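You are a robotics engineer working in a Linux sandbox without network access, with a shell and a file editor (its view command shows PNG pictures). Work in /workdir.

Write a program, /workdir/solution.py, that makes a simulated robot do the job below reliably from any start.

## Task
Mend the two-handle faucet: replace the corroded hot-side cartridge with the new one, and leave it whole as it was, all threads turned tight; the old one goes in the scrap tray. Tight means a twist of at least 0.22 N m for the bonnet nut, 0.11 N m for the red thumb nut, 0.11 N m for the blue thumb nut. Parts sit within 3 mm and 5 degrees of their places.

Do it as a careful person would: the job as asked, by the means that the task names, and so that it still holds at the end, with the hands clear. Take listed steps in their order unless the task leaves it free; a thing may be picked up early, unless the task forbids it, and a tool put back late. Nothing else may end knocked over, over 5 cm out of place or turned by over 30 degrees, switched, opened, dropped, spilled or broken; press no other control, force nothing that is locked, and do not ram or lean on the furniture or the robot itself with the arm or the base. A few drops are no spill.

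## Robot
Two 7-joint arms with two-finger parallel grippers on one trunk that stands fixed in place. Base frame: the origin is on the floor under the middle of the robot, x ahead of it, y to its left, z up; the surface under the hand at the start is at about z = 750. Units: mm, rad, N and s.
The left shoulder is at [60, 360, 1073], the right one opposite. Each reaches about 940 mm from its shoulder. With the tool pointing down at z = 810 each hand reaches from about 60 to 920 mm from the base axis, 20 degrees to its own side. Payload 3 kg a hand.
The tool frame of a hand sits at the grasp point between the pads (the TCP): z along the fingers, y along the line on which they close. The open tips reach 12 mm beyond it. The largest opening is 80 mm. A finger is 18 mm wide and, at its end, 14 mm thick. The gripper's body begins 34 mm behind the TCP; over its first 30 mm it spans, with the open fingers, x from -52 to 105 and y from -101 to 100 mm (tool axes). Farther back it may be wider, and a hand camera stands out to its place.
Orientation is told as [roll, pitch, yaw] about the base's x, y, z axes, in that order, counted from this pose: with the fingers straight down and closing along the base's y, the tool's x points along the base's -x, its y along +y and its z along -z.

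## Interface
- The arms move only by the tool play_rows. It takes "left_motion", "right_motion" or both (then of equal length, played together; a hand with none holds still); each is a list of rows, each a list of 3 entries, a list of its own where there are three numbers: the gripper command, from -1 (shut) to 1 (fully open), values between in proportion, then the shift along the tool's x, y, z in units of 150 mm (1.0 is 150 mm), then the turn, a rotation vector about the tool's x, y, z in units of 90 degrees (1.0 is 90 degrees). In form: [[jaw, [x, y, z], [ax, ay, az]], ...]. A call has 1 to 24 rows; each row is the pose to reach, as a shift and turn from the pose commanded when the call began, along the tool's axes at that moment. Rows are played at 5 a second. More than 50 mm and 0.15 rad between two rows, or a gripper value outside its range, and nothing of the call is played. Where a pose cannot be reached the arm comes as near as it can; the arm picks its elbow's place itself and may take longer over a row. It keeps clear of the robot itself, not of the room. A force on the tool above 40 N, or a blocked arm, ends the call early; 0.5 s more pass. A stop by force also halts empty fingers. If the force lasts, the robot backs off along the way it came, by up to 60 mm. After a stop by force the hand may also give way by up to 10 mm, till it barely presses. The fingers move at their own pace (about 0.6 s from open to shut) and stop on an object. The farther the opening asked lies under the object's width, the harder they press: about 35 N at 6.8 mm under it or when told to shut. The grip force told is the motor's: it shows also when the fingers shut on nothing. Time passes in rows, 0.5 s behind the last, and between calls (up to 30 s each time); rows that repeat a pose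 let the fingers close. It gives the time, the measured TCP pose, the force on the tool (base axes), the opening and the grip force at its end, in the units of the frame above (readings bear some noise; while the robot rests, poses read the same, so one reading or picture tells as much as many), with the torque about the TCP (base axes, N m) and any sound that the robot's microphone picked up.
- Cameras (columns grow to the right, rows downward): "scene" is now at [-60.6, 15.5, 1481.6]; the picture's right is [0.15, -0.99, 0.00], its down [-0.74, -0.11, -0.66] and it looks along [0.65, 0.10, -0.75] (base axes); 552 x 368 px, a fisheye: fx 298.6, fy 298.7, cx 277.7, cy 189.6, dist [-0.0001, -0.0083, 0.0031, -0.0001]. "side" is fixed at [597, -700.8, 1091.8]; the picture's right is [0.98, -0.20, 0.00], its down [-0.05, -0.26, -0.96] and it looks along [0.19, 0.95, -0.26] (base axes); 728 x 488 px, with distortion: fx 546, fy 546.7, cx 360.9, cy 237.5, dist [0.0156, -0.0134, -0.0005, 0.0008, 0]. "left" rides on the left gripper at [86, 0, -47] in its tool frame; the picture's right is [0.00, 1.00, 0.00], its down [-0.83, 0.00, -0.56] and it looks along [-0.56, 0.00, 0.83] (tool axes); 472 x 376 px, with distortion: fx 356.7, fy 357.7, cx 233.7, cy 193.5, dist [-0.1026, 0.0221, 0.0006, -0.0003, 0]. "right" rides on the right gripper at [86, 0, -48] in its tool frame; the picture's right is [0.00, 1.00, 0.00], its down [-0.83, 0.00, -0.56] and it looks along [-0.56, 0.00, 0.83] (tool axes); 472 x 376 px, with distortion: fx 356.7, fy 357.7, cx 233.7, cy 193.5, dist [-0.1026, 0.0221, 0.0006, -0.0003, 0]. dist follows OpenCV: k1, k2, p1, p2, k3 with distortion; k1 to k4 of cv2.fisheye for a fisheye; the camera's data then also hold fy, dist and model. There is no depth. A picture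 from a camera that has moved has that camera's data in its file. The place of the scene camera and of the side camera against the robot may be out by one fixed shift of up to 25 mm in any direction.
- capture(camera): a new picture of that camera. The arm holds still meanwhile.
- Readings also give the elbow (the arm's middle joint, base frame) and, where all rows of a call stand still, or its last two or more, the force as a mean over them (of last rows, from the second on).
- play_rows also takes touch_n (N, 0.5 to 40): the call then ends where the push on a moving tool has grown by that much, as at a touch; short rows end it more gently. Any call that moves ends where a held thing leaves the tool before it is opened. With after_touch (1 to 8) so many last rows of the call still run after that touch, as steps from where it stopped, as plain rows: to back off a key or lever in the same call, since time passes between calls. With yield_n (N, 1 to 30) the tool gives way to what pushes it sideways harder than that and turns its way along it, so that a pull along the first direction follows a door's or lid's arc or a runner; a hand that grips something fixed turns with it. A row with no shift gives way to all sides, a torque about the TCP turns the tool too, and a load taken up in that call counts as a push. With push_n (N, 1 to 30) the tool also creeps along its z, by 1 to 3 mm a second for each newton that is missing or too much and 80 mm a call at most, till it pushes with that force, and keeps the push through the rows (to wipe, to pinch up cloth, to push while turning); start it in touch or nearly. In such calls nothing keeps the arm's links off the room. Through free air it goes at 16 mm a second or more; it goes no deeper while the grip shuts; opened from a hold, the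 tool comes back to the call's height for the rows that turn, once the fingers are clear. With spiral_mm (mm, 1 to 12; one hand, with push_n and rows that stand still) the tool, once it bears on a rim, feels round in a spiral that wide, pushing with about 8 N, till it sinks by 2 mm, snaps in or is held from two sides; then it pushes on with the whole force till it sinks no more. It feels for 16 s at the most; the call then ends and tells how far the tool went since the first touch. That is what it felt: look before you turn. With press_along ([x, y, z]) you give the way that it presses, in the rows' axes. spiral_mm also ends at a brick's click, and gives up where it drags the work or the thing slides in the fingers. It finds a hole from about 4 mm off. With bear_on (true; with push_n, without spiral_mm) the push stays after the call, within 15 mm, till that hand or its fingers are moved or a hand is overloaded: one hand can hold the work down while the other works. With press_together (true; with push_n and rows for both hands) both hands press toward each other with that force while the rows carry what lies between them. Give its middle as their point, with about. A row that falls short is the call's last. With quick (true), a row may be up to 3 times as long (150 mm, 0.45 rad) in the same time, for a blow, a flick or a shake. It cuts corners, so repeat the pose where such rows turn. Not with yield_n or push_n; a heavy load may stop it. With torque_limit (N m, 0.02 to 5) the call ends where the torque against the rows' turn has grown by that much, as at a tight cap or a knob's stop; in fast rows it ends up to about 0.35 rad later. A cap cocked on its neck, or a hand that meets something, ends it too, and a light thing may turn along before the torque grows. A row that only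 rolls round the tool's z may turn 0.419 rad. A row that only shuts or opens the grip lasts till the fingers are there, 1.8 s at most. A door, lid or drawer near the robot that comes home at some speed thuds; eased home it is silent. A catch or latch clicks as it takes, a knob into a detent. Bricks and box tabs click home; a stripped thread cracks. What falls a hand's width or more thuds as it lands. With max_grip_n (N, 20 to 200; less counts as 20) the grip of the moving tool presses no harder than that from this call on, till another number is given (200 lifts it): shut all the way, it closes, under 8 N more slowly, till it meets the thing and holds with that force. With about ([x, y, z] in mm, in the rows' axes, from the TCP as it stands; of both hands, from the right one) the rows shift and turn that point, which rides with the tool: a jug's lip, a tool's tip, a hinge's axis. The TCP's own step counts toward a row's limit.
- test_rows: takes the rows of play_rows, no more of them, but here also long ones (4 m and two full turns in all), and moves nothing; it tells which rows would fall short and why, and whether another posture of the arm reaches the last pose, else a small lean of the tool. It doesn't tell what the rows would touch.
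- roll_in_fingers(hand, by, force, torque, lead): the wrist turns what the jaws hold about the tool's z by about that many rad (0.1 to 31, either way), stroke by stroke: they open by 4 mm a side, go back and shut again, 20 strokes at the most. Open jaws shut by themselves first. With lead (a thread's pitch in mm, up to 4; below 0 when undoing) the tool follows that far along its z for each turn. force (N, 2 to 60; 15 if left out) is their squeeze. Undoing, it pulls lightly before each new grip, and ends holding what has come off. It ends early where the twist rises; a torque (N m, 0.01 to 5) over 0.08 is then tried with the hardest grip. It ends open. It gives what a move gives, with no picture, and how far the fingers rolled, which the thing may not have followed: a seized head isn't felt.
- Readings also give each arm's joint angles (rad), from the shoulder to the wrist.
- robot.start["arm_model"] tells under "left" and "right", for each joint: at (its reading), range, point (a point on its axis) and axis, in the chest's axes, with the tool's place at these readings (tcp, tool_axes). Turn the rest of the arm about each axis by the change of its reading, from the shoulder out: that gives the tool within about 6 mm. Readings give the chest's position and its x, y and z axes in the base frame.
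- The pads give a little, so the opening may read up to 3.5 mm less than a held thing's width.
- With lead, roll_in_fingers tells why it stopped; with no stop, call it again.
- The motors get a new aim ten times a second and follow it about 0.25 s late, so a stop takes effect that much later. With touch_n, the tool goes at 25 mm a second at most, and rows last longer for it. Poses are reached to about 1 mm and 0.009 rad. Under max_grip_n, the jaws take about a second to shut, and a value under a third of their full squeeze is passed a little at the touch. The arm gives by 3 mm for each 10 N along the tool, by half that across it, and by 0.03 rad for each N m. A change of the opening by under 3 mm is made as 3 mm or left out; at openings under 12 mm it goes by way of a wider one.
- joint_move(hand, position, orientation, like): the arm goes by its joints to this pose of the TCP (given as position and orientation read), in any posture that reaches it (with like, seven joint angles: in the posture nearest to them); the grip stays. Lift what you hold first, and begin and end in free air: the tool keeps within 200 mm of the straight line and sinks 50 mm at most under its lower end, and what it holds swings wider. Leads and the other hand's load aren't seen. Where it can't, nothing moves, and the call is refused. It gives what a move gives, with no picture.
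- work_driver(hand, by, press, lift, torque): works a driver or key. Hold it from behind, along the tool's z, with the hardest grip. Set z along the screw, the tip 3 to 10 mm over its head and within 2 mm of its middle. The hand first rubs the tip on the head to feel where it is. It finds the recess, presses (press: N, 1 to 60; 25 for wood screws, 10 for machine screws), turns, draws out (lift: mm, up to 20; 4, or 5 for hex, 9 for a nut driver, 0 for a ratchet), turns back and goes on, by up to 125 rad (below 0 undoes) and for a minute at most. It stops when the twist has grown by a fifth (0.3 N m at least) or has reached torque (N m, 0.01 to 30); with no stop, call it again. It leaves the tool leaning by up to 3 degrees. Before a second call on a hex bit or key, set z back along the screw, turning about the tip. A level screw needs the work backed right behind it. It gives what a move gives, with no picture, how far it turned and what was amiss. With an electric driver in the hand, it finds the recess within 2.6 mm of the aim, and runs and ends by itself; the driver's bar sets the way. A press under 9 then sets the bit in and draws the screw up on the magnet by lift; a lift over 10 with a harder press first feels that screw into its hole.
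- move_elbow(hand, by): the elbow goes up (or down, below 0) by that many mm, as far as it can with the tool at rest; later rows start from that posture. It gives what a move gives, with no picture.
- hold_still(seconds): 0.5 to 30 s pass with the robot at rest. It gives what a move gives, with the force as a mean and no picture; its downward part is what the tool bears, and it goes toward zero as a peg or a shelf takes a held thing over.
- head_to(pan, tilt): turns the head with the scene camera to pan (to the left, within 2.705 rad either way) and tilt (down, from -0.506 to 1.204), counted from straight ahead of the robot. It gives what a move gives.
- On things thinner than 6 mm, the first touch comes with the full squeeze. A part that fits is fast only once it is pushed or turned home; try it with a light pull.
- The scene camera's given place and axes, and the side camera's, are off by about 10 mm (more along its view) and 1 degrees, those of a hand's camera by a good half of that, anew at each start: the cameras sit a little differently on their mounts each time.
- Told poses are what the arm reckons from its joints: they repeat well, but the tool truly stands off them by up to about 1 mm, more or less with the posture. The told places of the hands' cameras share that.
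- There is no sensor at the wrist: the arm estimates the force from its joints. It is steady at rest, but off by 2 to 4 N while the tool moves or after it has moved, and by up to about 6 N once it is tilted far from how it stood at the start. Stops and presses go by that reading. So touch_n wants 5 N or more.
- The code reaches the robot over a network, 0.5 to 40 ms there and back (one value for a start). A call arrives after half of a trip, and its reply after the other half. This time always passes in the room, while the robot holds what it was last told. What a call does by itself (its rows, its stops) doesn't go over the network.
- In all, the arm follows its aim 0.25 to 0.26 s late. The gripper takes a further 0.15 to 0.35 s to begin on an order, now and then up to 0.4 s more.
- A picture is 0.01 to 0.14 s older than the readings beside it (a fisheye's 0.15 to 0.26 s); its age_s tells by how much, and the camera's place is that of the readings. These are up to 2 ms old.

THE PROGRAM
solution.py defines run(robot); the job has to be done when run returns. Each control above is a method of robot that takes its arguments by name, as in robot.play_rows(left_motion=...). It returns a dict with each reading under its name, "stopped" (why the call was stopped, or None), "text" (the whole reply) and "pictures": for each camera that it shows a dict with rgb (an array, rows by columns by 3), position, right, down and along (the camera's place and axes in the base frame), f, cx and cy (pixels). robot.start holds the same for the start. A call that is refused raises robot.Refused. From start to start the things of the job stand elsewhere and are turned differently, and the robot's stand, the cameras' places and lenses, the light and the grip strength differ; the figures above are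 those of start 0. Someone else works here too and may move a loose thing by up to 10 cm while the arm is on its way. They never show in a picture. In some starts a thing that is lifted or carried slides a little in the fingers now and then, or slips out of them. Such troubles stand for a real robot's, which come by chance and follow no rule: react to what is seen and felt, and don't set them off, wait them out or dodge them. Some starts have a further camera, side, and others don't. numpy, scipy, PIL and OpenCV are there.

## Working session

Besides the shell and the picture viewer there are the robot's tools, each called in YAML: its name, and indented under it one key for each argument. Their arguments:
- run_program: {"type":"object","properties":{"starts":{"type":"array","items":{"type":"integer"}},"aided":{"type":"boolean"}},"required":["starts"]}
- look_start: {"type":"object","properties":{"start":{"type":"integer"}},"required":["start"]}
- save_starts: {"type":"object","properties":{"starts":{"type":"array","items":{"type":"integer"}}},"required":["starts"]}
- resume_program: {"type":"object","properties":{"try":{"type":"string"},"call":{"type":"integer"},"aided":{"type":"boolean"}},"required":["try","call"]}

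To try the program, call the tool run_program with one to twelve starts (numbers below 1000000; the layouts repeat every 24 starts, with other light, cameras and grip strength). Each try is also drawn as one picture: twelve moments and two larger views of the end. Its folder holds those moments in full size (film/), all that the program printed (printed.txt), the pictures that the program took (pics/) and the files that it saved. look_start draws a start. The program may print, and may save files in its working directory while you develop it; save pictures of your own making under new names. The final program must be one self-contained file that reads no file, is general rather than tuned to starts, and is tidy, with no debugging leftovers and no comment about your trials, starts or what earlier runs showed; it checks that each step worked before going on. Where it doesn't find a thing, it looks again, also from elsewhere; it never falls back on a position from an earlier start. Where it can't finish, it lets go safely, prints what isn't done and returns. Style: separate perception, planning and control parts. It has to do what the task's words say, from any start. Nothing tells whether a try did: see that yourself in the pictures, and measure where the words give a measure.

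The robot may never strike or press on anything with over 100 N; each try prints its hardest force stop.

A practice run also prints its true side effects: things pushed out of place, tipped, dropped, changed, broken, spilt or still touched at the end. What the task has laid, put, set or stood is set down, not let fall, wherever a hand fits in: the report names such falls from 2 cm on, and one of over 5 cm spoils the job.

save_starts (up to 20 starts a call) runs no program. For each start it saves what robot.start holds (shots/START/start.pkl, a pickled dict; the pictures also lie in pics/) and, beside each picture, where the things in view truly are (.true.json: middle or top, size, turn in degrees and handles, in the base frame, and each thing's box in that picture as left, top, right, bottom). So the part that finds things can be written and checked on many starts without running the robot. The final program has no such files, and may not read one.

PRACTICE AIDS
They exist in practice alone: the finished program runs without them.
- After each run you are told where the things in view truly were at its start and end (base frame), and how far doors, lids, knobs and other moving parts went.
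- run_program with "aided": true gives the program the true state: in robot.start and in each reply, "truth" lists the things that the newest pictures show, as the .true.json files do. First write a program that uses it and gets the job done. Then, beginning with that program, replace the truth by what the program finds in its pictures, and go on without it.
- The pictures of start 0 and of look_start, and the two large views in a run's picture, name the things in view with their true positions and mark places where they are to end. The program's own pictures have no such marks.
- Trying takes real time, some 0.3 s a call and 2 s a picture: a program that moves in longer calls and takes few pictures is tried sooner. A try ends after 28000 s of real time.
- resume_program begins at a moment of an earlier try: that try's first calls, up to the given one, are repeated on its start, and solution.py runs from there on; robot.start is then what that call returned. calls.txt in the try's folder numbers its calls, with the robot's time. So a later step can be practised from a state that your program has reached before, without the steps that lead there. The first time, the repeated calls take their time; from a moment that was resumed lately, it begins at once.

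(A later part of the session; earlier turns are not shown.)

```bash
cd /workdir; cut -c1-230 runs/011_start0/printed.txt | grep -v '^ *$'
```

```text
   0.0 #0    T blue thum(773,-42,874 y-90 t0) two-handl(730,60,816 y-90 t0) new cartr(773,296,790 y-3 t0) trim cove(773,162,818 y-90 t0) faucet ha(773,162,852 y-90 t0) trim cove(773,-42,818 y-90 t0) faucet ha(773,-42,852 y-90 t0) 
   0.0 #0 STEP find the faucet rt=0
   0.0 #0    best_match  S1red [775.3 170.9 866. ] 8 -> ([773.8 171.9 866. ],0.85) p0
   0.0 #0    best_match  S2 [773.8 171.9 839. ] 3 -> ([773.9 172.  839. ],0.74) p0
   2.2 #1    ! play_rows left joints allow a turn about the tool's z of: [4.014, -2.094]
   2.2 #2    best_match  S1red [773.8 171.9 866. ] 30 -> ([775.8 170.3 866. ],0.92) p1
   3.5 #3    ! play_rows left joints allow a turn about the tool's z of: [4.189, -1.92]
   3.5 #4    best_match  S1red [775.8 170.3 866. ] 30 -> ([776.3 170.4 866. ],0.93) p2
   5.1 #5    ! play_rows left joints allow a turn about the tool's z of: [5.76, -0.349]
   6.0 #6    ! play_rows left joints allow a turn about the tool's z of: [5.76, -0.524]
   6.0 #7    best_match  S1red [775.9 170.3 866. ] 30 -> ([763.9 164.2 866. ],0.97) p3
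   7.1 #8    ! play_rows left joints allow a turn about the tool's z of: [5.76, -0.524]
   7.1 #9    best_match  S1red [772.9 161.3 866. ] 10 -> ([773.1 161.7 866. ],0.95) p4
   9.3 #10    ! play_rows left joints allow a turn about the tool's z of: [2.618, -3.665]
  10.0 #11    ! play_rows left joints allow a turn about the tool's z of: [2.618, -3.665]
  10.0 #12    best_match  S1red [772.9 161.3 866. ] 10 -> ([772.2 162.  866. ],0.91) p5
  11.0 #13    ! play_rows left joints allow a turn about the tool's z of: [2.618, -3.491]
  11.7 #14    ! play_rows left joints allow a turn about the tool's z of: [2.618, -3.491]
  11.7 #15    best_match  S1red [772.6 161.6 866. ] 10 -> ([772.6 161.6 866. ],0.94) p6
  13.1 #16    ! play_rows left joints allow a turn about the tool's z of: [1.047, -5.061]
  13.8 #17    ! play_rows left joints allow a turn about the tool's z of: [1.047, -5.236]
  13.8 #18    best_match  S1red [772.6 161.6 866. ] 10 -> ([772.3 161.3 866. ],0.95) p7
  15.1 #19    ! play_rows left joints allow a turn about the tool's z of: [1.047, -5.236]
  16.6 #20    ! play_rows left joints allow a turn about the tool's z of: [1.047, -5.236]
  16.6 #20    feel L P[772.6 161.5 873. ]y-185 -> False pt=[773.2 162.1 895.3] e=[0.6 0.6 0. ] lead=0.0 gap=0.0 F=[0.1 0.6 2.5] Mz=0.19
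  17.2 #21    ! play_rows left joints allow a turn about the tool's z of: [1.047, -5.236]
  18.5 #22    ! play_rows left joints allow a turn about the tool's z of: [1.047, -5.236]
  18.5 #22    feel L P[772.6 161.5 873. ]y-185 -> False pt=[772.9 162.1 895.5] e=[0.3 0.6 0. ] lead=0.0 gap=0.0 F=[-1.3  0.8  0.9] Mz=-0.04
  19.2 #23    ! play_rows left joints allow a turn about the tool's z of: [1.047, -5.236]
  19.2 #23    feel_top  [772.6 161.5 866. ] -> 883.10 
  19.2 #23    finish  866.10 -> 0.45 mount=[-7.6 -2.3 -1.8] [-0.1 -0.5 -0.2] foot=[772.6 161.5 866.1]
  20.4 #24    ! play_rows left joints allow a turn about the tool's z of: [1.047, -5.061]
  22.3 #25    ! play_rows left joints allow a turn about the tool's z of: [3.84, -2.269]
  23.4 #26    ! play_rows left joints allow a turn about the tool's z of: [4.014, -2.094]
  23.4 #27    best_match  S1blue [771.8 -41.3 866.1] 8 -> ([772.1 -41.3 866.1],0.89) p8
  23.4 #27    best_match  S2 [772.1 -41.3 839.1] 3 -> ([772.1 -41.5 839.1],0.78) p8
  25.4 #28    ! play_rows left joints allow a turn about the tool's z of: [3.665, -2.094]
  25.4 #29    spot_vessel  spares dish 750.10 -> ([768.1 295.4 754.1],True) 
  25.4 #29 STEP take off the red thumb nut rt=95
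  27.5 #30    ! play_rows left joints allow a turn about the tool's z of: [0.524, -5.236]
  29.4 #31    ! play_rows left joints allow a turn about the tool's z of: [0.873, -5.236]
  29.4 #32    best_match  S1red [772.6 161.5 866.1] 8 -> ([772.6 161.5 866.1],0.95) p10
  30.4 #33    ! play_rows left joints allow a turn about the tool's z of: [0.873, -5.411]
  31.6 #34    ! play_rows left joints allow a turn about the tool's z of: [1.047, -5.411]
  31.6 #34    feel L P[772.6 161.5 880.1]y-186 -> True pt=[772.9 161.6 879.6] e=[ 0.3  0.1 -0.5] lead=0.0 gap=36.0 F=[-1.1  0.9  1.6] Mz=0.14
  33.0 #35    ! play_rows left joints allow a turn about the tool's z of: [1.047, -5.411]
  33.0 #35    close_on  L red thumb nut [772.6 161.5 866.1] -185.57 30.00 -> True pt=[772.6 161.3 880. ] e=[-0.  -0.2 -0.1] lead=-0.0 gap=21.2 F=[-1.3  0.9  1.3] Mz=0.07 hang=13.9
  33.6 #36    ! play_rows left joints allow a turn about the tool's z of: [1.047, -5.236]
  34.4 #37    ! play_rows left joints allow a turn about the tool's z of: [1.222, -5.061]
  35.1 #38    ! play_rows left joints allow a turn about the tool's z of: [1.396, -4.887]
  35.8 #39    ! play_rows left joints allow a turn about the tool's z of: [1.571, -4.712]
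  36.5 #40    ! play_rows left joints allow a turn about the tool's z of: [1.745, -4.538]
  39.0 #41    ! play_rows left joints allow a turn about the tool's z of: [5.76, -0.698]
  39.0 #41    stroke L 84.44 1.00 -> True pt=[772.8 161.3 880.3] e=[ 0.1 -0.3 -0.6] lead=-0.0 gap=21.2 F=[-1.1 -3.4  0.6] Mz=-0.01
  39.0 #41    T red thumb(773,162,875 y-180 t0)
  40.1 #42    ! play_rows left joints allow a turn about the tool's z of: [5.76, -0.698]
  43.0 #43    ! play_rows left joints allow a turn about the tool's z of: [1.047, -5.411]
  44.7 #44    ! play_rows left joints allow a turn about the tool's z of: [1.047, -5.411]
  45.4 #45    ! play_rows left joints allow a turn about the tool's z of: [1.047, -5.236]
  46.1 #46    ! play_rows left joints allow a turn about the tool's z of: [1.222, -5.061]
  46.8 #47    ! play_rows left joints allow a turn about the tool's z of: [1.396, -4.887]
  47.5 #48    ! play_rows left joints allow a turn about the tool's z of: [1.571, -4.712]
  48.2 #49    ! play_rows left joints allow a turn about the tool's z of: [1.745, -4.538]
  50.8 #50    ! play_rows left joints allow a turn about the tool's z of: [5.76, -0.698]
  50.8 #50    stroke L 84.44 1.00 -> True pt=[772.9 161.5 880.8] e=[ 0.3 -0.  -0.8] lead=0.0 gap=21.5 F=[-2.9  0.   0.7] Mz=-0.11
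  50.8 #50    T red thumb(773,162,876 y91 t0)
  51.9 #51    ! play_rows left joints allow a turn about the tool's z of: [5.76, -0.698]
  55.0 #52    ! play_rows left joints allow a turn about the tool's z of: [1.047, -5.411]
  57.3 #53    ! play_rows left joints allow a turn about the tool's z of: [1.047, -5.411]
  58.0 #54    ! play_rows left joints allow a turn about the tool's z of: [1.047, -5.236]
  58.8 #55    ! play_rows left joints allow a turn about the tool's z of: [1.222, -5.061]
  59.5 #56    ! play_rows left joints allow a turn about the tool's z of: [1.396, -4.887]
  60.2 #57    ! play_rows left joints allow a turn about the tool's z of: [1.571, -4.712]
  60.9 #58    ! play_rows left joints allow a turn about the tool's z of: [1.745, -4.538]
  63.4 #59    ! play_rows left joints allow a turn about the tool's z of: [5.76, -0.698]
  63.4 #59    stroke L 84.44 1.00 -> True pt=[773.  161.5 881.5] e=[ 0.4 -0.  -0.9] lead=0.0 gap=21.2 F=[ 0.1 -2.9  0.2] Mz=-0.05
  63.4 #59    T red thumb(773,162,877 y2 t0)
  64.5 #60    ! play_rows left joints allow a turn about the tool's z of: [5.76, -0.698]
  67.4 #61    ! play_rows left joints allow a turn about the tool's z of: [1.047, -5.411]
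  68.9 #62    ! play_rows left joints allow a turn about the tool's z of: [1.047, -5.411]
  70.1 #63    ! play_rows left joints allow a turn about the tool's z of: [1.047, -5.236]
  70.8 #64    ! play_rows left joints allow a turn about the tool's z of: [1.222, -5.061]
  71.5 #65    ! play_rows left joints allow a turn about the tool's z of: [1.396, -4.887]
  72.2 #66    ! play_rows left joints allow a turn about the tool's z of: [1.571, -4.712]
  72.9 #67    ! play_rows left joints allow a turn about the tool's z of: [1.745, -4.538]
  75.4 #68    ! play_rows left joints allow a turn about the tool's z of: [5.76, -0.698]
  75.4 #68    stroke L 84.44 1.00 -> True pt=[772.9 161.9 882. ] e=[ 0.3  0.4 -1.1] lead=0.0 gap=21.2 F=[-1.8  1.7  0.3] Mz=-0.12
  75.4 #68    T red thumb(773,162,877 y-86 t0)
  76.1 #69    ! play_rows left joints allow a turn about the tool's z of: [5.585, -0.698]
  76.8 #70    ! play_rows left joints allow a turn about the tool's z of: [5.76, -0.698]
  76.8 #70    pulls_free L -> False pt=[772.9 161.9 882.1] e=[ 0.3  0.4 -1. ] lead=0.0 gap=21.2 F=[-1.5  1.8  0.2] Mz=-0.15
  77.7 #71    ! play_rows left joints allow a turn about the tool's z of: [5.76, -0.698]
  80.6 #72    ! play_rows left joints allow a turn about the tool's z of: [1.047, -5.411]
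  82.3 #73    ! play_rows left joints allow a turn about the tool's z of: [1.047, -5.411]
  83.0 #74    ! play_rows left joints allow a turn about the tool's z of: [1.047, -5.236]
  83.7 #75    ! play_rows left joints allow a turn about the tool's z of: [1.222, -5.061]
  84.4 #76    ! play_rows left joints allow a turn about the tool's z of: [1.396, -4.887]
  85.1 #77    ! play_rows left joints allow a turn about the tool's z of: [1.571, -4.712]
  85.8 #78    ! play_rows left joints allow a turn about the tool's z of: [1.745, -4.538]
  88.5 #79    ! play_rows left joints allow a turn about the tool's z of: [5.76, -0.698]
  88.5 #79    stroke L 84.44 1.00 -> True pt=[772.7 161.9 882.7] e=[ 0.1  0.4 -1.2] lead=0.0 gap=21.2 F=[-0.4 -0.5  1.4] Mz=-0.09
  88.5 #79    T red thumb(773,162,878 y-175 t0)
  89.2 #80    ! play_rows left joints allow a turn about the tool's z of: [5.585, -0.698]
  89.9 #81    ! play_rows left joints allow a turn about the tool's z of: [5.585, -0.698]
  89.9 #81    pulls_free L -> True pt=[772.9 161.9 888.7] e=[ 0.3  0.4 -1.2] lead=0.0 gap=21.2 F=[1.  0.6 0.6] Mz=-0.08
  89.9 #81    T red thumb(773,162,884 y-175 t0)
  90.8 #82    ! play_rows left joints allow a turn about the tool's z of: [5.585, -0.698]
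  90.8 #82    T red thumb(773,162,903 y-175 t0)
  92.3 #83    ! play_rows left joints allow a turn about the tool's z of: [4.189, -2.094]
  92.3 #83    T red thumb(772,162,903 y100 t0)
  93.8 #84    ! play_rows left joints allow a turn about the tool's z of: [4.014, -2.443]
  93.8 #84    T red thumb(622,222,902 y100 t0)
  95.1 #85    ! play_rows left joints allow a turn about the tool's z of: [4.538, -2.443]
  95.1 #85    T red thumb(622,223,772 y100 t0)
  96.6 #86    ! play_rows left joints allow a turn about the tool's z of: [4.538, -2.443]
  96.6 #86    feel L P[622.8 221.9 758. ]y-0 -> False pt=[622.6 221.7 763.2] e=[-0.2 -0.2  0. ] lead=0.0 gap=21.2 F=[1.2 0.8 1.5] Mz=0.07
  96.6 #86    T red thumb(622,222,759 y100 t0)
  97.5 #87    ! play_rows left joints allow a turn about the tool's z of: [4.538, -2.443]
  98.4 #88    ! play_rows left joints allow a turn about the tool's z of: [4.538, -2.443]
  98.4 #88    set_down  L red thumb nut [622.8 221.9 750.1] -0.14 -> None pt=[622.3 222.  786.1] e=[-0.5  0.1 -0.2] lead=0.0 gap=36.2 F=[ 1.9 -1.4  0.6] Mz=-0.14 hang=13.9
  98.4 #88 STEP take off the handle rt=443
  99.7 #89    ! play_rows left joints allow a turn about the tool's z of: [4.014, -2.443]
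 101.0 #90    ! play_rows left joints allow a turn about the tool's z of: [4.189, -2.094]
 101.0 #91    T corroded (773,162,838 y-90 t0)
 101.0 #91    best_match  S2white [772.6 161.5 839.1] 8 -> ([772.9 161.9 839.1],0.80) p11
 102.2 #92    ! play_rows left joints allow a turn about the tool's z of: [4.189, -2.094]
 103.5 #93    ! play_rows left joints allow a turn about the tool's z of: [4.189, -2.094]
 103.5 #93    feel L P[772.9 161.9 860.1]y-0 -> True pt=[773.1 161.7 860. ] e=[ 0.2 -0.2 -0.1] lead=0.0 gap=58.3 F=[-0.7 -1.   0.1] Mz=0.0
 105.2 #94    ! play_rows left joints allow a turn about the tool's z of: [4.189, -2.094]
 105.2 #94    close_on  L handle [772.9 161.9 839.1] -0.14 20.00 -> True pt=[772.9 161.8 860.2] e=[ 0.3 -0.1  0.1] lead=-0.3 gap=43.8 F=[-0.5 -1.   0.2] Mz=-0.03 hang=21.1
 106.0 #95    ! play_rows left joints allow a turn about the tool's z of: [4.189, -2.094]
 106.7 #96    ! play_rows left joints allow a turn about the tool's z of: [4.189, -2.094]
 106.7 #96    pulls_free L -> True pt=[773.1 161.8 865.9] e=[ 0.5 -0.1 -0.2] lead=-0.3 gap=43.8 F=[ 0.1  0.2 -1.8] Mz=-0.25
 106.7 #96    T faucet ha(773,162,858 y-90 t0)
 108.2 #97    ! play_rows left joints allow a turn about the tool's z of: [4.189, -2.094]
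 108.2 #97    T faucet ha(773,163,909 y-90 t0)
 110.1 #98    ! play_rows left joints allow a turn about the tool's z of: [3.84, -2.618]
 110.1 #98    T faucet ha(622,303,909 y-90 t0)
 111.4 #99    ! play_rows left joints allow a turn about the tool's z of: [4.363, -2.618]
 111.4 #99    T faucet ha(623,302,778 y-90 t0)
 112.9 #100    ! play_rows left joints allow a turn about the tool's z of: [4.363, -2.618]
 112.9 #100    feel L P[623.2 302.2 765.2]y-0 -> False pt=[623.5 302.1 771.4] e=[ 0.3 -0.1  0. ] lead=-0.3 gap=43.8 F=[ 1.4 -1.9  2.4] Mz=0.07
 112.9 #100    T faucet ha(623,303,764 y-90 t0)
 114.0 #101    ! play_rows left joints allow a turn about the tool's z of: [4.363, -2.618]
 114.9 #102    ! play_rows left joints allow a turn about the tool's z of: [4.363, -2.618]
 114.9 #102    set_down  L handle [623.2 302.2 750.1] -0.14 -> None pt=[623.3 302.2 796.2] e=[-0.2 -0.  -0.6] lead=0.0 gap=57.7 F=[-0.5  0.9 -0.4] Mz=-0.07 hang=21.1
 114.9 #102 STEP take off the trim cover rt=498
 116.2 #103    ! play_rows left joints allow a turn about the tool's z of: [3.84, -2.094]
 117.5 #104    ! play_rows left joints allow a turn about the tool's z of: [5.411, -0.524]
 119.2 #105    ! play_rows left joints allow a turn about the tool's z of: [5.585, -0.873]
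 119.2 #106    best_match  S4 [772.9 161.9 802.1] 8 -> ([772.9 161.6 802.1],0.61) p12
 120.0 #107    ! play_rows left joints allow a turn about the tool's z of: [5.585, -0.873]
 121.3 #108    ! play_rows left joints allow a turn about the tool's z of: [5.585, -0.873]
 122.9 #109    ! play_rows left joints allow a turn about the tool's z of: [5.585, -1.047]
 122.9 #109    feel L P[772.9 161.6 824.1]y90 -> True pt=[773.  161.9 824.1] e=[0.1 0.3 0. ] lead=0.0 gap=63.8 F=[-3.5 -0.3  1.1] Mz=0.39
 125.2 #110    ! play_rows left joints allow a turn about the tool's z of: [5.585, -1.047]
 125.2 #110    close_on  L trim cover [772.9 161.6 802.1] 89.86 20.00 -> True pt=[773.  161.6 824.2] e=[0.1 0.4 0.1] lead=-0.4 gap=48.4 F=[-3.7 -0.2  1. ] Mz=0.41 hang=22.1
 125.9 #111    ! play_rows left joints allow a turn about the tool's z of: [5.585, -1.047]
 126.6 #112    ! play_rows left joints allow a turn about the tool's z of: [5.585, -1.047]
 126.6 #112    pulls_free L -> True pt=[772.7 161.4 829.5] e=[-0.2  0.2 -0.6] lead=-0.4 gap=48.4 F=[-3.2  0.1 -1. ] Mz=0.18
 126.6 #112    T trim cove(773,162,824 y-90 t0)
 128.7 #113    ! play_rows left joints allow a turn about the tool's z of: [5.585, -0.873]
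 128.7 #113    T trim cove(772,162,911 y-90 t0)
 130.9 #114    ! play_rows left joints allow a turn about the tool's z of: [4.538, -1.222]
 130.9 #114    T trim cove(623,402,911 y-90 t0)
 132.2 #115    ! play_rows left joints allow a turn about the tool's z of: [5.411, -1.571]
< truncated lines 168-273 >
...3, -0.524]
 229.3 #196    ! play_rows left joints allow a turn about the tool's z of: [5.411, -1.047]
 231.5 #197    ! play_rows left joints allow a turn about the tool's z of: [5.411, -1.047]
 232.2 #198    ! play_rows left joints allow a turn about the tool's z of: [5.411, -1.047]
 232.9 #199    ! play_rows left joints allow a turn about the tool's z of: [5.585, -0.873]
 233.7 #200    ! play_rows left joints allow a turn about the tool's z of: [5.934, -0.873]
 234.4 #201    ! play_rows left joints allow a turn about the tool's z of: [6.109, -0.873]
 236.6 #202    ! play_rows left joints allow a turn about the tool's z of: [6.283, -0.524]
 236.6 #202    stroke L 144.86 1.50 -> True pt=[771.  162.1 822.9] e=[-1.6  0.5 -1. ] lead=0.0 gap=34.8 F=[-0.2  2.6  1.5] Mz=-0.24
 236.6 #202    T bonnet nu(772,162,820 y126 t0)
 237.7 #203    ! play_rows left joints allow a turn about the tool's z of: [6.283, -0.524]
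 239.8 #204    ! play_rows left joints allow a turn about the tool's z of: [5.411, -1.047]
 241.5 #205    ! play_rows left joints allow a turn about the tool's z of: [5.411, -1.047]
 242.2 #206    ! play_rows left joints allow a turn about the tool's z of: [5.411, -1.047]
 242.9 #207    ! play_rows left joints allow a turn about the tool's z of: [5.585, -0.873]
 243.6 #208    ! play_rows left joints allow a turn about the tool's z of: [5.934, -0.873]
 244.3 #209    ! play_rows left joints allow a turn about the tool's z of: [6.109, -0.873]
 245.8 #210    ! play_rows left joints allow a turn about the tool's z of: [6.283, -0.524]
 245.8 #210    stroke L 144.86 1.50 -> True pt=[771.4 162.  823. ] e=[-1.2  0.4 -1.2] lead=0.0 gap=34.8 F=[ 1.5 -2.6  2.2] Mz=-0.08
 245.8 #210    T bonnet nu(772,162,820 y-173 t0)
 246.7 #211    ! play_rows left joints allow a turn about the tool's z of: [6.283, -0.524]
 248.8 #212    ! play_rows left joints allow a turn about the tool's z of: [5.411, -1.047]
 250.7 #213    ! play_rows left joints allow a turn about the tool's z of: [5.411, -1.047]
 251.4 #214    ! play_rows left joints allow a turn about the tool's z of: [5.411, -1.047]
 252.1 #215    ! play_rows left joints allow a turn about the tool's z of: [5.585, -0.873]
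 252.8 #216    ! play_rows left joints allow a turn about the tool's z of: [5.934, -0.873]
 253.5 #217    ! play_rows left joints allow a turn about the tool's z of: [6.109, -0.873]
 255.2 #218    ! play_rows left joints allow a turn about the tool's z of: [6.283, -0.524]
 255.2 #218    stroke L 144.86 1.50 -> True pt=[770.6 162.2 823.2] e=[-2.   0.6 -1.2] lead=0.0 gap=34.8 F=[-0.4 -0.3  2.3] Mz=-0.12
 255.2 #218    T bonnet nu(771,162,820 y-112 t0)
 256.7 #219    ! play_rows left joints allow a turn about the tool's z of: [6.283, -0.524]
 258.8 #220    ! play_rows left joints allow a turn about the tool's z of: [5.411, -1.047]
 261.2 #221    ! play_rows left joints allow a turn about the tool's z of: [5.411, -1.047]
 261.9 #222    ! play_rows left joints allow a turn about the tool's z of: [5.411, -1.047]
 262.6 #223    ! play_rows left joints allow a turn about the tool's z of: [5.585, -0.873]
 263.3 #224    ! play_rows left joints allow a turn about the tool's z of: [5.934, -0.873]
 264.0 #225    ! play_rows left joints allow a turn about the tool's z of: [6.109, -0.873]
 265.6 #226    ! play_rows left joints allow a turn about the tool's z of: [6.283, -0.524]
 265.6 #226    stroke L 144.86 1.50 -> True pt=[771.1 161.9 823.5] e=[-1.5  0.3 -1.2] lead=0.0 gap=34.8 F=[ 2.9 -2.9  1.3] Mz=-0.21
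 265.6 #226    T bonnet nu(771,162,821 y-52 t0)
 266.5 #227    ! play_rows left joints allow a turn about the tool's z of: [6.283, -0.524]
 268.6 #228    ! play_rows left joints allow a turn about the tool's z of: [5.411, -1.047]
 270.5 #229    ! play_rows left joints allow a turn about the tool's z of: [5.411, -1.047]
 271.2 #230    ! play_rows left joints allow a turn about the tool's z of: [5.411, -1.047]
 271.9 #231    ! play_rows left joints allow a turn about the tool's z of: [5.585, -0.873]
 272.6 #232    ! play_rows left joints allow a turn about the tool's z of: [5.934, -0.873]
 273.3 #233    ! play_rows left joints allow a turn about the tool's z of: [6.109, -0.873]
 275.0 #234    ! play_rows left joints allow a turn about the tool's z of: [6.283, -0.524]
 275.0 #234    stroke L 144.86 1.50 -> True pt=[771.1 161.8 823.8] e=[-1.5  0.2 -1.1] lead=0.0 gap=34.5 F=[ 3.1 -1.9  4.7] Mz=-0.26
 275.0 #234    T bonnet nu(771,162,821 y9 t0)
 275.9 #235    ! play_rows left joints allow a turn about the tool's z of: [6.283, -0.524]
 278.2 #236    ! play_rows left joints allow a turn about the tool's z of: [5.411, -1.047]
 279.7 #237    ! play_rows left joints allow a turn about the tool's z of: [5.411, -1.047]
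 280.4 #238    ! play_rows left joints allow a turn about the tool's z of: [5.411, -1.047]
 281.1 #239    ! play_rows left joints allow a turn about the tool's z of: [5.585, -0.873]
 281.8 #240    ! play_rows left joints allow a turn about the tool's z of: [5.934, -0.873]
 282.5 #241    ! play_rows left joints allow a turn about the tool's z of: [6.109, -0.873]
 284.0 #242    ! play_rows left joints allow a turn about the tool's z of: [6.283, -0.524]
 284.0 #242    stroke L 144.86 1.50 -> True pt=[770.6 162.  823.3] e=[-2.   0.4 -1.9] lead=0.0 gap=34.5 F=[ 0.1 -3.5  3.2] Mz=-0.21
 284.0 #242    T bonnet nu(771,162,821 y69 t0)
 285.1 #243    ! play_rows left joints allow a turn about the tool's z of: [6.283, -0.524]
 287.2 #244    ! play_rows left joints allow a turn about the tool's z of: [5.411, -1.047]
 289.1 #245    ! play_rows left joints allow a turn about the tool's z of: [5.411, -1.047]
 289.8 #246    ! play_rows left joints allow a turn about the tool's z of: [5.411, -1.047]
 290.5 #247    ! play_rows left joints allow a turn about the tool's z of: [5.585, -0.873]
 291.2 #248    ! play_rows left joints allow a turn about the tool's z of: [5.934, -0.873]
 291.9 #249    ! play_rows left joints allow a turn about the tool's z of: [6.109, -0.873]
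 293.5 #250    ! play_rows left joints allow a turn about the tool's z of: [6.283, -0.524]
 293.5 #250    stroke L 144.86 1.50 -> True pt=[770.5 161.9 824.2] e=[-2.1  0.3 -1.2] lead=0.0 gap=34.5 F=[ 1.2 -2.9  5.1] Mz=-0.27
 293.5 #250    T bonnet nu(771,162,821 y130 t0) corroded (771,162,838 y-90 t0)
 294.6 #251    ! play_rows left joints allow a turn about the tool's z of: [6.283, -0.524]
 296.7 #252    ! play_rows left joints allow a turn about the tool's z of: [5.411, -1.047]
 298.6 #253    ! play_rows left joints allow a turn about the tool's z of: [5.411, -1.047]
 299.3 #254    ! play_rows left joints allow a turn about the tool's z of: [5.411, -1.047]
 300.0 #255    ! play_rows left joints allow a turn about the tool's z of: [5.76, -0.873]
 300.8 #256    ! play_rows left joints allow a turn about the tool's z of: [5.934, -0.873]
 301.5 #257    ! play_rows left joints allow a turn about the tool's z of: [6.109, -0.873]
 303.0 #258    ! play_rows left joints allow a turn about the tool's z of: [6.283, -0.524]
 303.0 #258    stroke L 144.86 1.50 -> True pt=[770.2 162.2 823.6] e=[-2.4  0.6 -2.1] lead=0.0 gap=34.5 F=[ 1.9 -0.8  3. ] Mz=-0.33
 303.0 #258    T bonnet nu(771,162,822 y-170 t0)
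 303.9 #259    ! play_rows left joints allow a turn about the tool's z of: [6.283, -0.524]
 306.0 #260    ! play_rows left joints allow a turn about the tool's z of: [5.411, -1.047]
 307.9 #261    ! play_rows left joints allow a turn about the tool's z of: [5.411, -1.047]
 308.6 #262    ! play_rows left joints allow a turn about the tool's z of: [5.411, -1.047]
 309.3 #263    ! play_rows left joints allow a turn about the tool's z of: [5.76, -0.873]
 310.0 #264    ! play_rows left joints allow a turn about the tool's z of: [5.934, -0.873]
 310.7 #265    ! play_rows left joints allow a turn about the tool's z of: [6.109, -0.873]
 312.2 #266    ! play_rows left joints allow a turn about the tool's z of: [6.283, -0.524]
 312.2 #266    stroke L 144.86 1.50 -> True pt=[770.4 162.1 824.1] e=[-2.2  0.5 -1.8] lead=0.0 gap=34.5 F=[-0.4 -3.6  3.3] Mz=-0.06
 312.2 #266    T bonnet nu(771,162,822 y-110 t0)
 313.3 #267    ! play_rows left joints allow a turn about the tool's z of: [6.283, -0.524]
 315.4 #268    ! play_rows left joints allow a turn about the tool's z of: [5.411, -1.047]
 317.1 #269    ! play_rows left joints allow a turn about the tool's z of: [5.411, -1.047]
 317.8 #270    ! play_rows left joints allow a turn about the tool's z of: [5.411, -1.047]
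 318.5 #271    ! play_rows left joints allow a turn about the tool's z of: [5.76, -0.873]
 319.2 #272    ! play_rows left joints allow a turn about the tool's z of: [5.934, -0.873]
 319.9 #273    ! play_rows left joints allow a turn about the tool's z of: [6.109, -0.873]
 321.5 #274    ! play_rows left joints allow a turn about the tool's z of: [6.283, -0.524]
 321.5 #274    stroke L 144.86 1.50 -> True pt=[770.3 162.5 824.1] e=[-2.3  0.9 -2.1] lead=0.0 gap=34.5 F=[0.3 2.5 3.1] Mz=-0.25
 321.5 #274    T bonnet nu(770,163,822 y-50 t0)
 322.2 #275    ! play_rows left joints allow a turn about the tool's z of: [6.283, -0.524]
 322.9 #276    ! play_rows left joints allow a turn about the tool's z of: [6.283, -0.524]
 322.9 #276    pulls_free L -> True pt=[770.7 162.3 830.1] e=[-1.9  0.7 -2.1] lead=0.0 gap=34.5 F=[-2.   2.1  2.3] Mz=-0.2
 322.9 #276    T bonnet nu(771,163,828 y-50 t0)
 324.8 #277    ! play_rows left joints allow a turn about the tool's z of: [6.283, -0.349]
 324.8 #277    T bonnet nu(771,163,904 y-50 t0)
 327.5 #278    ! play_rows left joints allow a turn about the tool's z of: [4.712, -1.047]
 327.5 #278    T bonnet nu(621,222,905 y-105 t0)
 328.8 #279    ! play_rows left joints allow a turn about the tool's z of: [5.76, -1.396]
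 328.8 #279    T bonnet nu(621,222,774 y-105 t0)
 329.8 #280    ! play_rows left joints allow a turn about the tool's z of: [5.76, -1.396]
 329.8 #280    feel L P[622.7 221.9 758. ]y90 -> False pt=[620.8 221.9 772.8] e=[-1.9 -0.   0. ] lead=0.0 gap=34.5 F=[-3.9 -0.3  2.5] Mz=0.23
 329.8 #280    T bonnet nu(621,222,771 y-105 t0)
 330.8 #281    ! play_rows left joints allow a turn about the tool's z of: [5.76, -1.396]
 330.8 #281    feel L P[622.7 221.9 758. ]y90 8.00 -> False pt=[620.9 222.1 772.5] e=[-1.8  0.2  0. ] lead=0.0 gap=34.5 F=[-3.2 -0.3  3.5] Mz=0.17
 331.7 #282    ! play_rows left joints allow a turn about the tool's z of: [5.76, -1.396]
 332.6 #283    ! play_rows left joints allow a turn about the tool's z of: [5.76, -1.222]
 332.6 #283    set_down  L bonnet nut [622.7 221.9 750.1] 89.86 -> None pt=[620.6 221.3 795.6] e=[-2.1 -0.6 -1. ] lead=0.0 gap=49.6 F=[-2.9  0.4  0.6] Mz=0.1 hang=13.9
 332.6 #283 STEP take out the old cartridge rt=1315
 334.0 #284    ! play_rows left joints allow a turn about the tool's z of: [4.712, -1.047]
 339.7 #285    ! play_rows left joints allow a turn about the tool's z of: [2.618, -3.491]
 339.7 #286    T bonnet nu(621,222,762 y-105 t0)
 339.7 #286    best_match  S3green [772.6 161.6 802.1] 8 -> ([770.7 162.4 802.1],0.72) p14
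 341.4 #287    ! play_rows left joints allow a turn about the tool's z of: [2.618, -3.665]
 343.5 #288    ! play_rows left joints allow a turn about the tool's z of: [2.618, -3.665]
 343.5 #288    feel L P[770.7 162.4 850.1]y-90 -> True pt=[769.5 162.1 849.8] e=[-1.2 -0.3 -0.3] lead=0.0 gap=26.1 F=[0.7 0.4 3.3] Mz=-0.01
 345.2 #289    ! play_rows left joints allow a turn about the tool's z of: [2.618, -3.665]
 345.2 #289    close_on  L old cartridge [770.7 162.4 802.1] -90.14 20.00 -> True pt=[769.8 162.4 849.9] e=[-0.9 -0.2 -0.2] lead=-0.2 gap=11.6 F=[1.7 0.4 3.3] Mz=-0.01 hang=47.8
 346.0 #290    ! play_rows left joints allow a turn about the tool's z of: [2.618, -3.665]
 346.7 #291    ! play_rows left joints allow a turn about the tool's z of: [2.618, -3.665]
 346.7 #291    pulls_free L -> True pt=[769.9 162.4 855.6] e=[-0.8 -0.2 -0.5] lead=-0.2 gap=11.6 F=[ 1.4 -0.6 -0.8] Mz=-0.13
 346.7 #291    T corroded (770,162,844 y-90 t0)
 348.9 #292    ! play_rows left joints allow a turn about the tool's z of: [2.618, -3.491]
 348.9 #292    T corroded (770,163,931 y-90 t0)
 352.6 #293    ! play_rows left hand out of reach, approached as far as the arm can: row 8 (row 8: the arm would meet the other arm; short by 27.0 mm and 0.0 rad) left joints allow a turn about the tool's z of: [3.142, 0.0]
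 352.6 #293    T corroded (632,-74,932 y-90 t0)
 354.1 #294   X set_down Trouble the left arm cannot reach that far
Stopped: the left arm cannot reach that far. Not done: take out the old cartridge; put the old cartridge in the scrap tray; fit the new cartridge; fit and tighten the bonnet nut; fit the trim cover; fit the handle; fit and tighten
 354.8 #295    ! play_rows left hand out of reach, approached as far as the arm can: row 1 (row 1: the arm would meet the other arm; short by 34.0 mm and 0.0 rad) left joints allow a turn about the tool's z of: [3.142, 0.0]
Traceback (most recent call last):
  File "solution.py", line 1105, in run
    try: _run(_Robot(robot))
         ~~~~^^^^^^^^^^^^^^^
  File "solution.py", line 1026, in run
    job.rest(arm)
    ~~~~~~~~^^^^^
  File "solution.py", line 1011, in rest
    self.travel(arm, Pose(np.array([500.0, arm.shoulder[1], self.bench.table + 260]), 0.0))
    ~~~~~~~~~~~^^^^^^^^^^^^^^^^^^^^^^^^^^^^^^^^^^^^^^^^^^^^^^^^^^^^^^^^^^^^^^^^^^^^^^^^^^^^
  File "solution.py", line 705, in travel
    arm.travel(pose, self.bench.travel_height(arm.held))
    ~~~~~~~~~~^^^^^^^^^^^^^^^^^^^^^^^^^^^^^^^^^^^^^^^^^^
  File "solution.py", line 601, in travel
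    self.go(self.pose.at(top))
    ~~~~~~~^^^^^^^^^^^^^^^^^^^
  File "solution.py", line 590, in go
    self._play(path(self.pose, pose, step))
    ~~~~~~~~~~^^^^^^^^^^^^^^^^^^^^^^^^^^^^^
  File "solution.py", line 578, in _play
    raise Trouble(stopped or f"the {self.side} arm cannot reach that far")
<run_path>.Trouble: the left arm cannot reach that far
Traceback (most recent call last):
  File "solution.py", line 1105, in run
    try: _run(_Robot(robot))
         ~~~~^^^^^^^^^^^^^^^
  File "solution.py", line 1026, in run
    job.rest(arm)
    ~~~~~~~~^^^^^
  File "solution.py", line 1011, in rest
    self.travel(arm, Pose(np.array([500.0, arm.shoulder[1], self.bench.table + 260]), 0.0))
    ~~~~~~~~~~~^^^^^^^^^^^^^^^^^^^^^^^^^^^^^^^^^^^^^^^^^^^^^^^^^^^^^^^^^^^^^^^^^^^^^^^^^^^^
  File "solution.py", line 705, in travel
    arm.travel(pose, self.bench.travel_height(arm.held))
    ~~~~~~~~~~^^^^^^^^^^^^^^^^^^^^^^^^^^^^^^^^^^^^^^^^^^
  File "solution.py", line 601, in travel
    self.go(self.pose.at(top))
    ~~~~~~~^^^^^^^^^^^^^^^^^^^
  File "solution.py", line 590, in go
    self._play(path(self.pose, pose, step))
    ~~~~~~~~~~^^^^^^^^^^^^^^^^^^^^^^^^^^^^^
  File "solution.py", line 578, in _play
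    raise Trouble(stopped or f"the {self.side} arm cannot reach that far")
<run_path>.Trouble: the left arm cannot reach that far
 356.3 #296 END rt=1373
```

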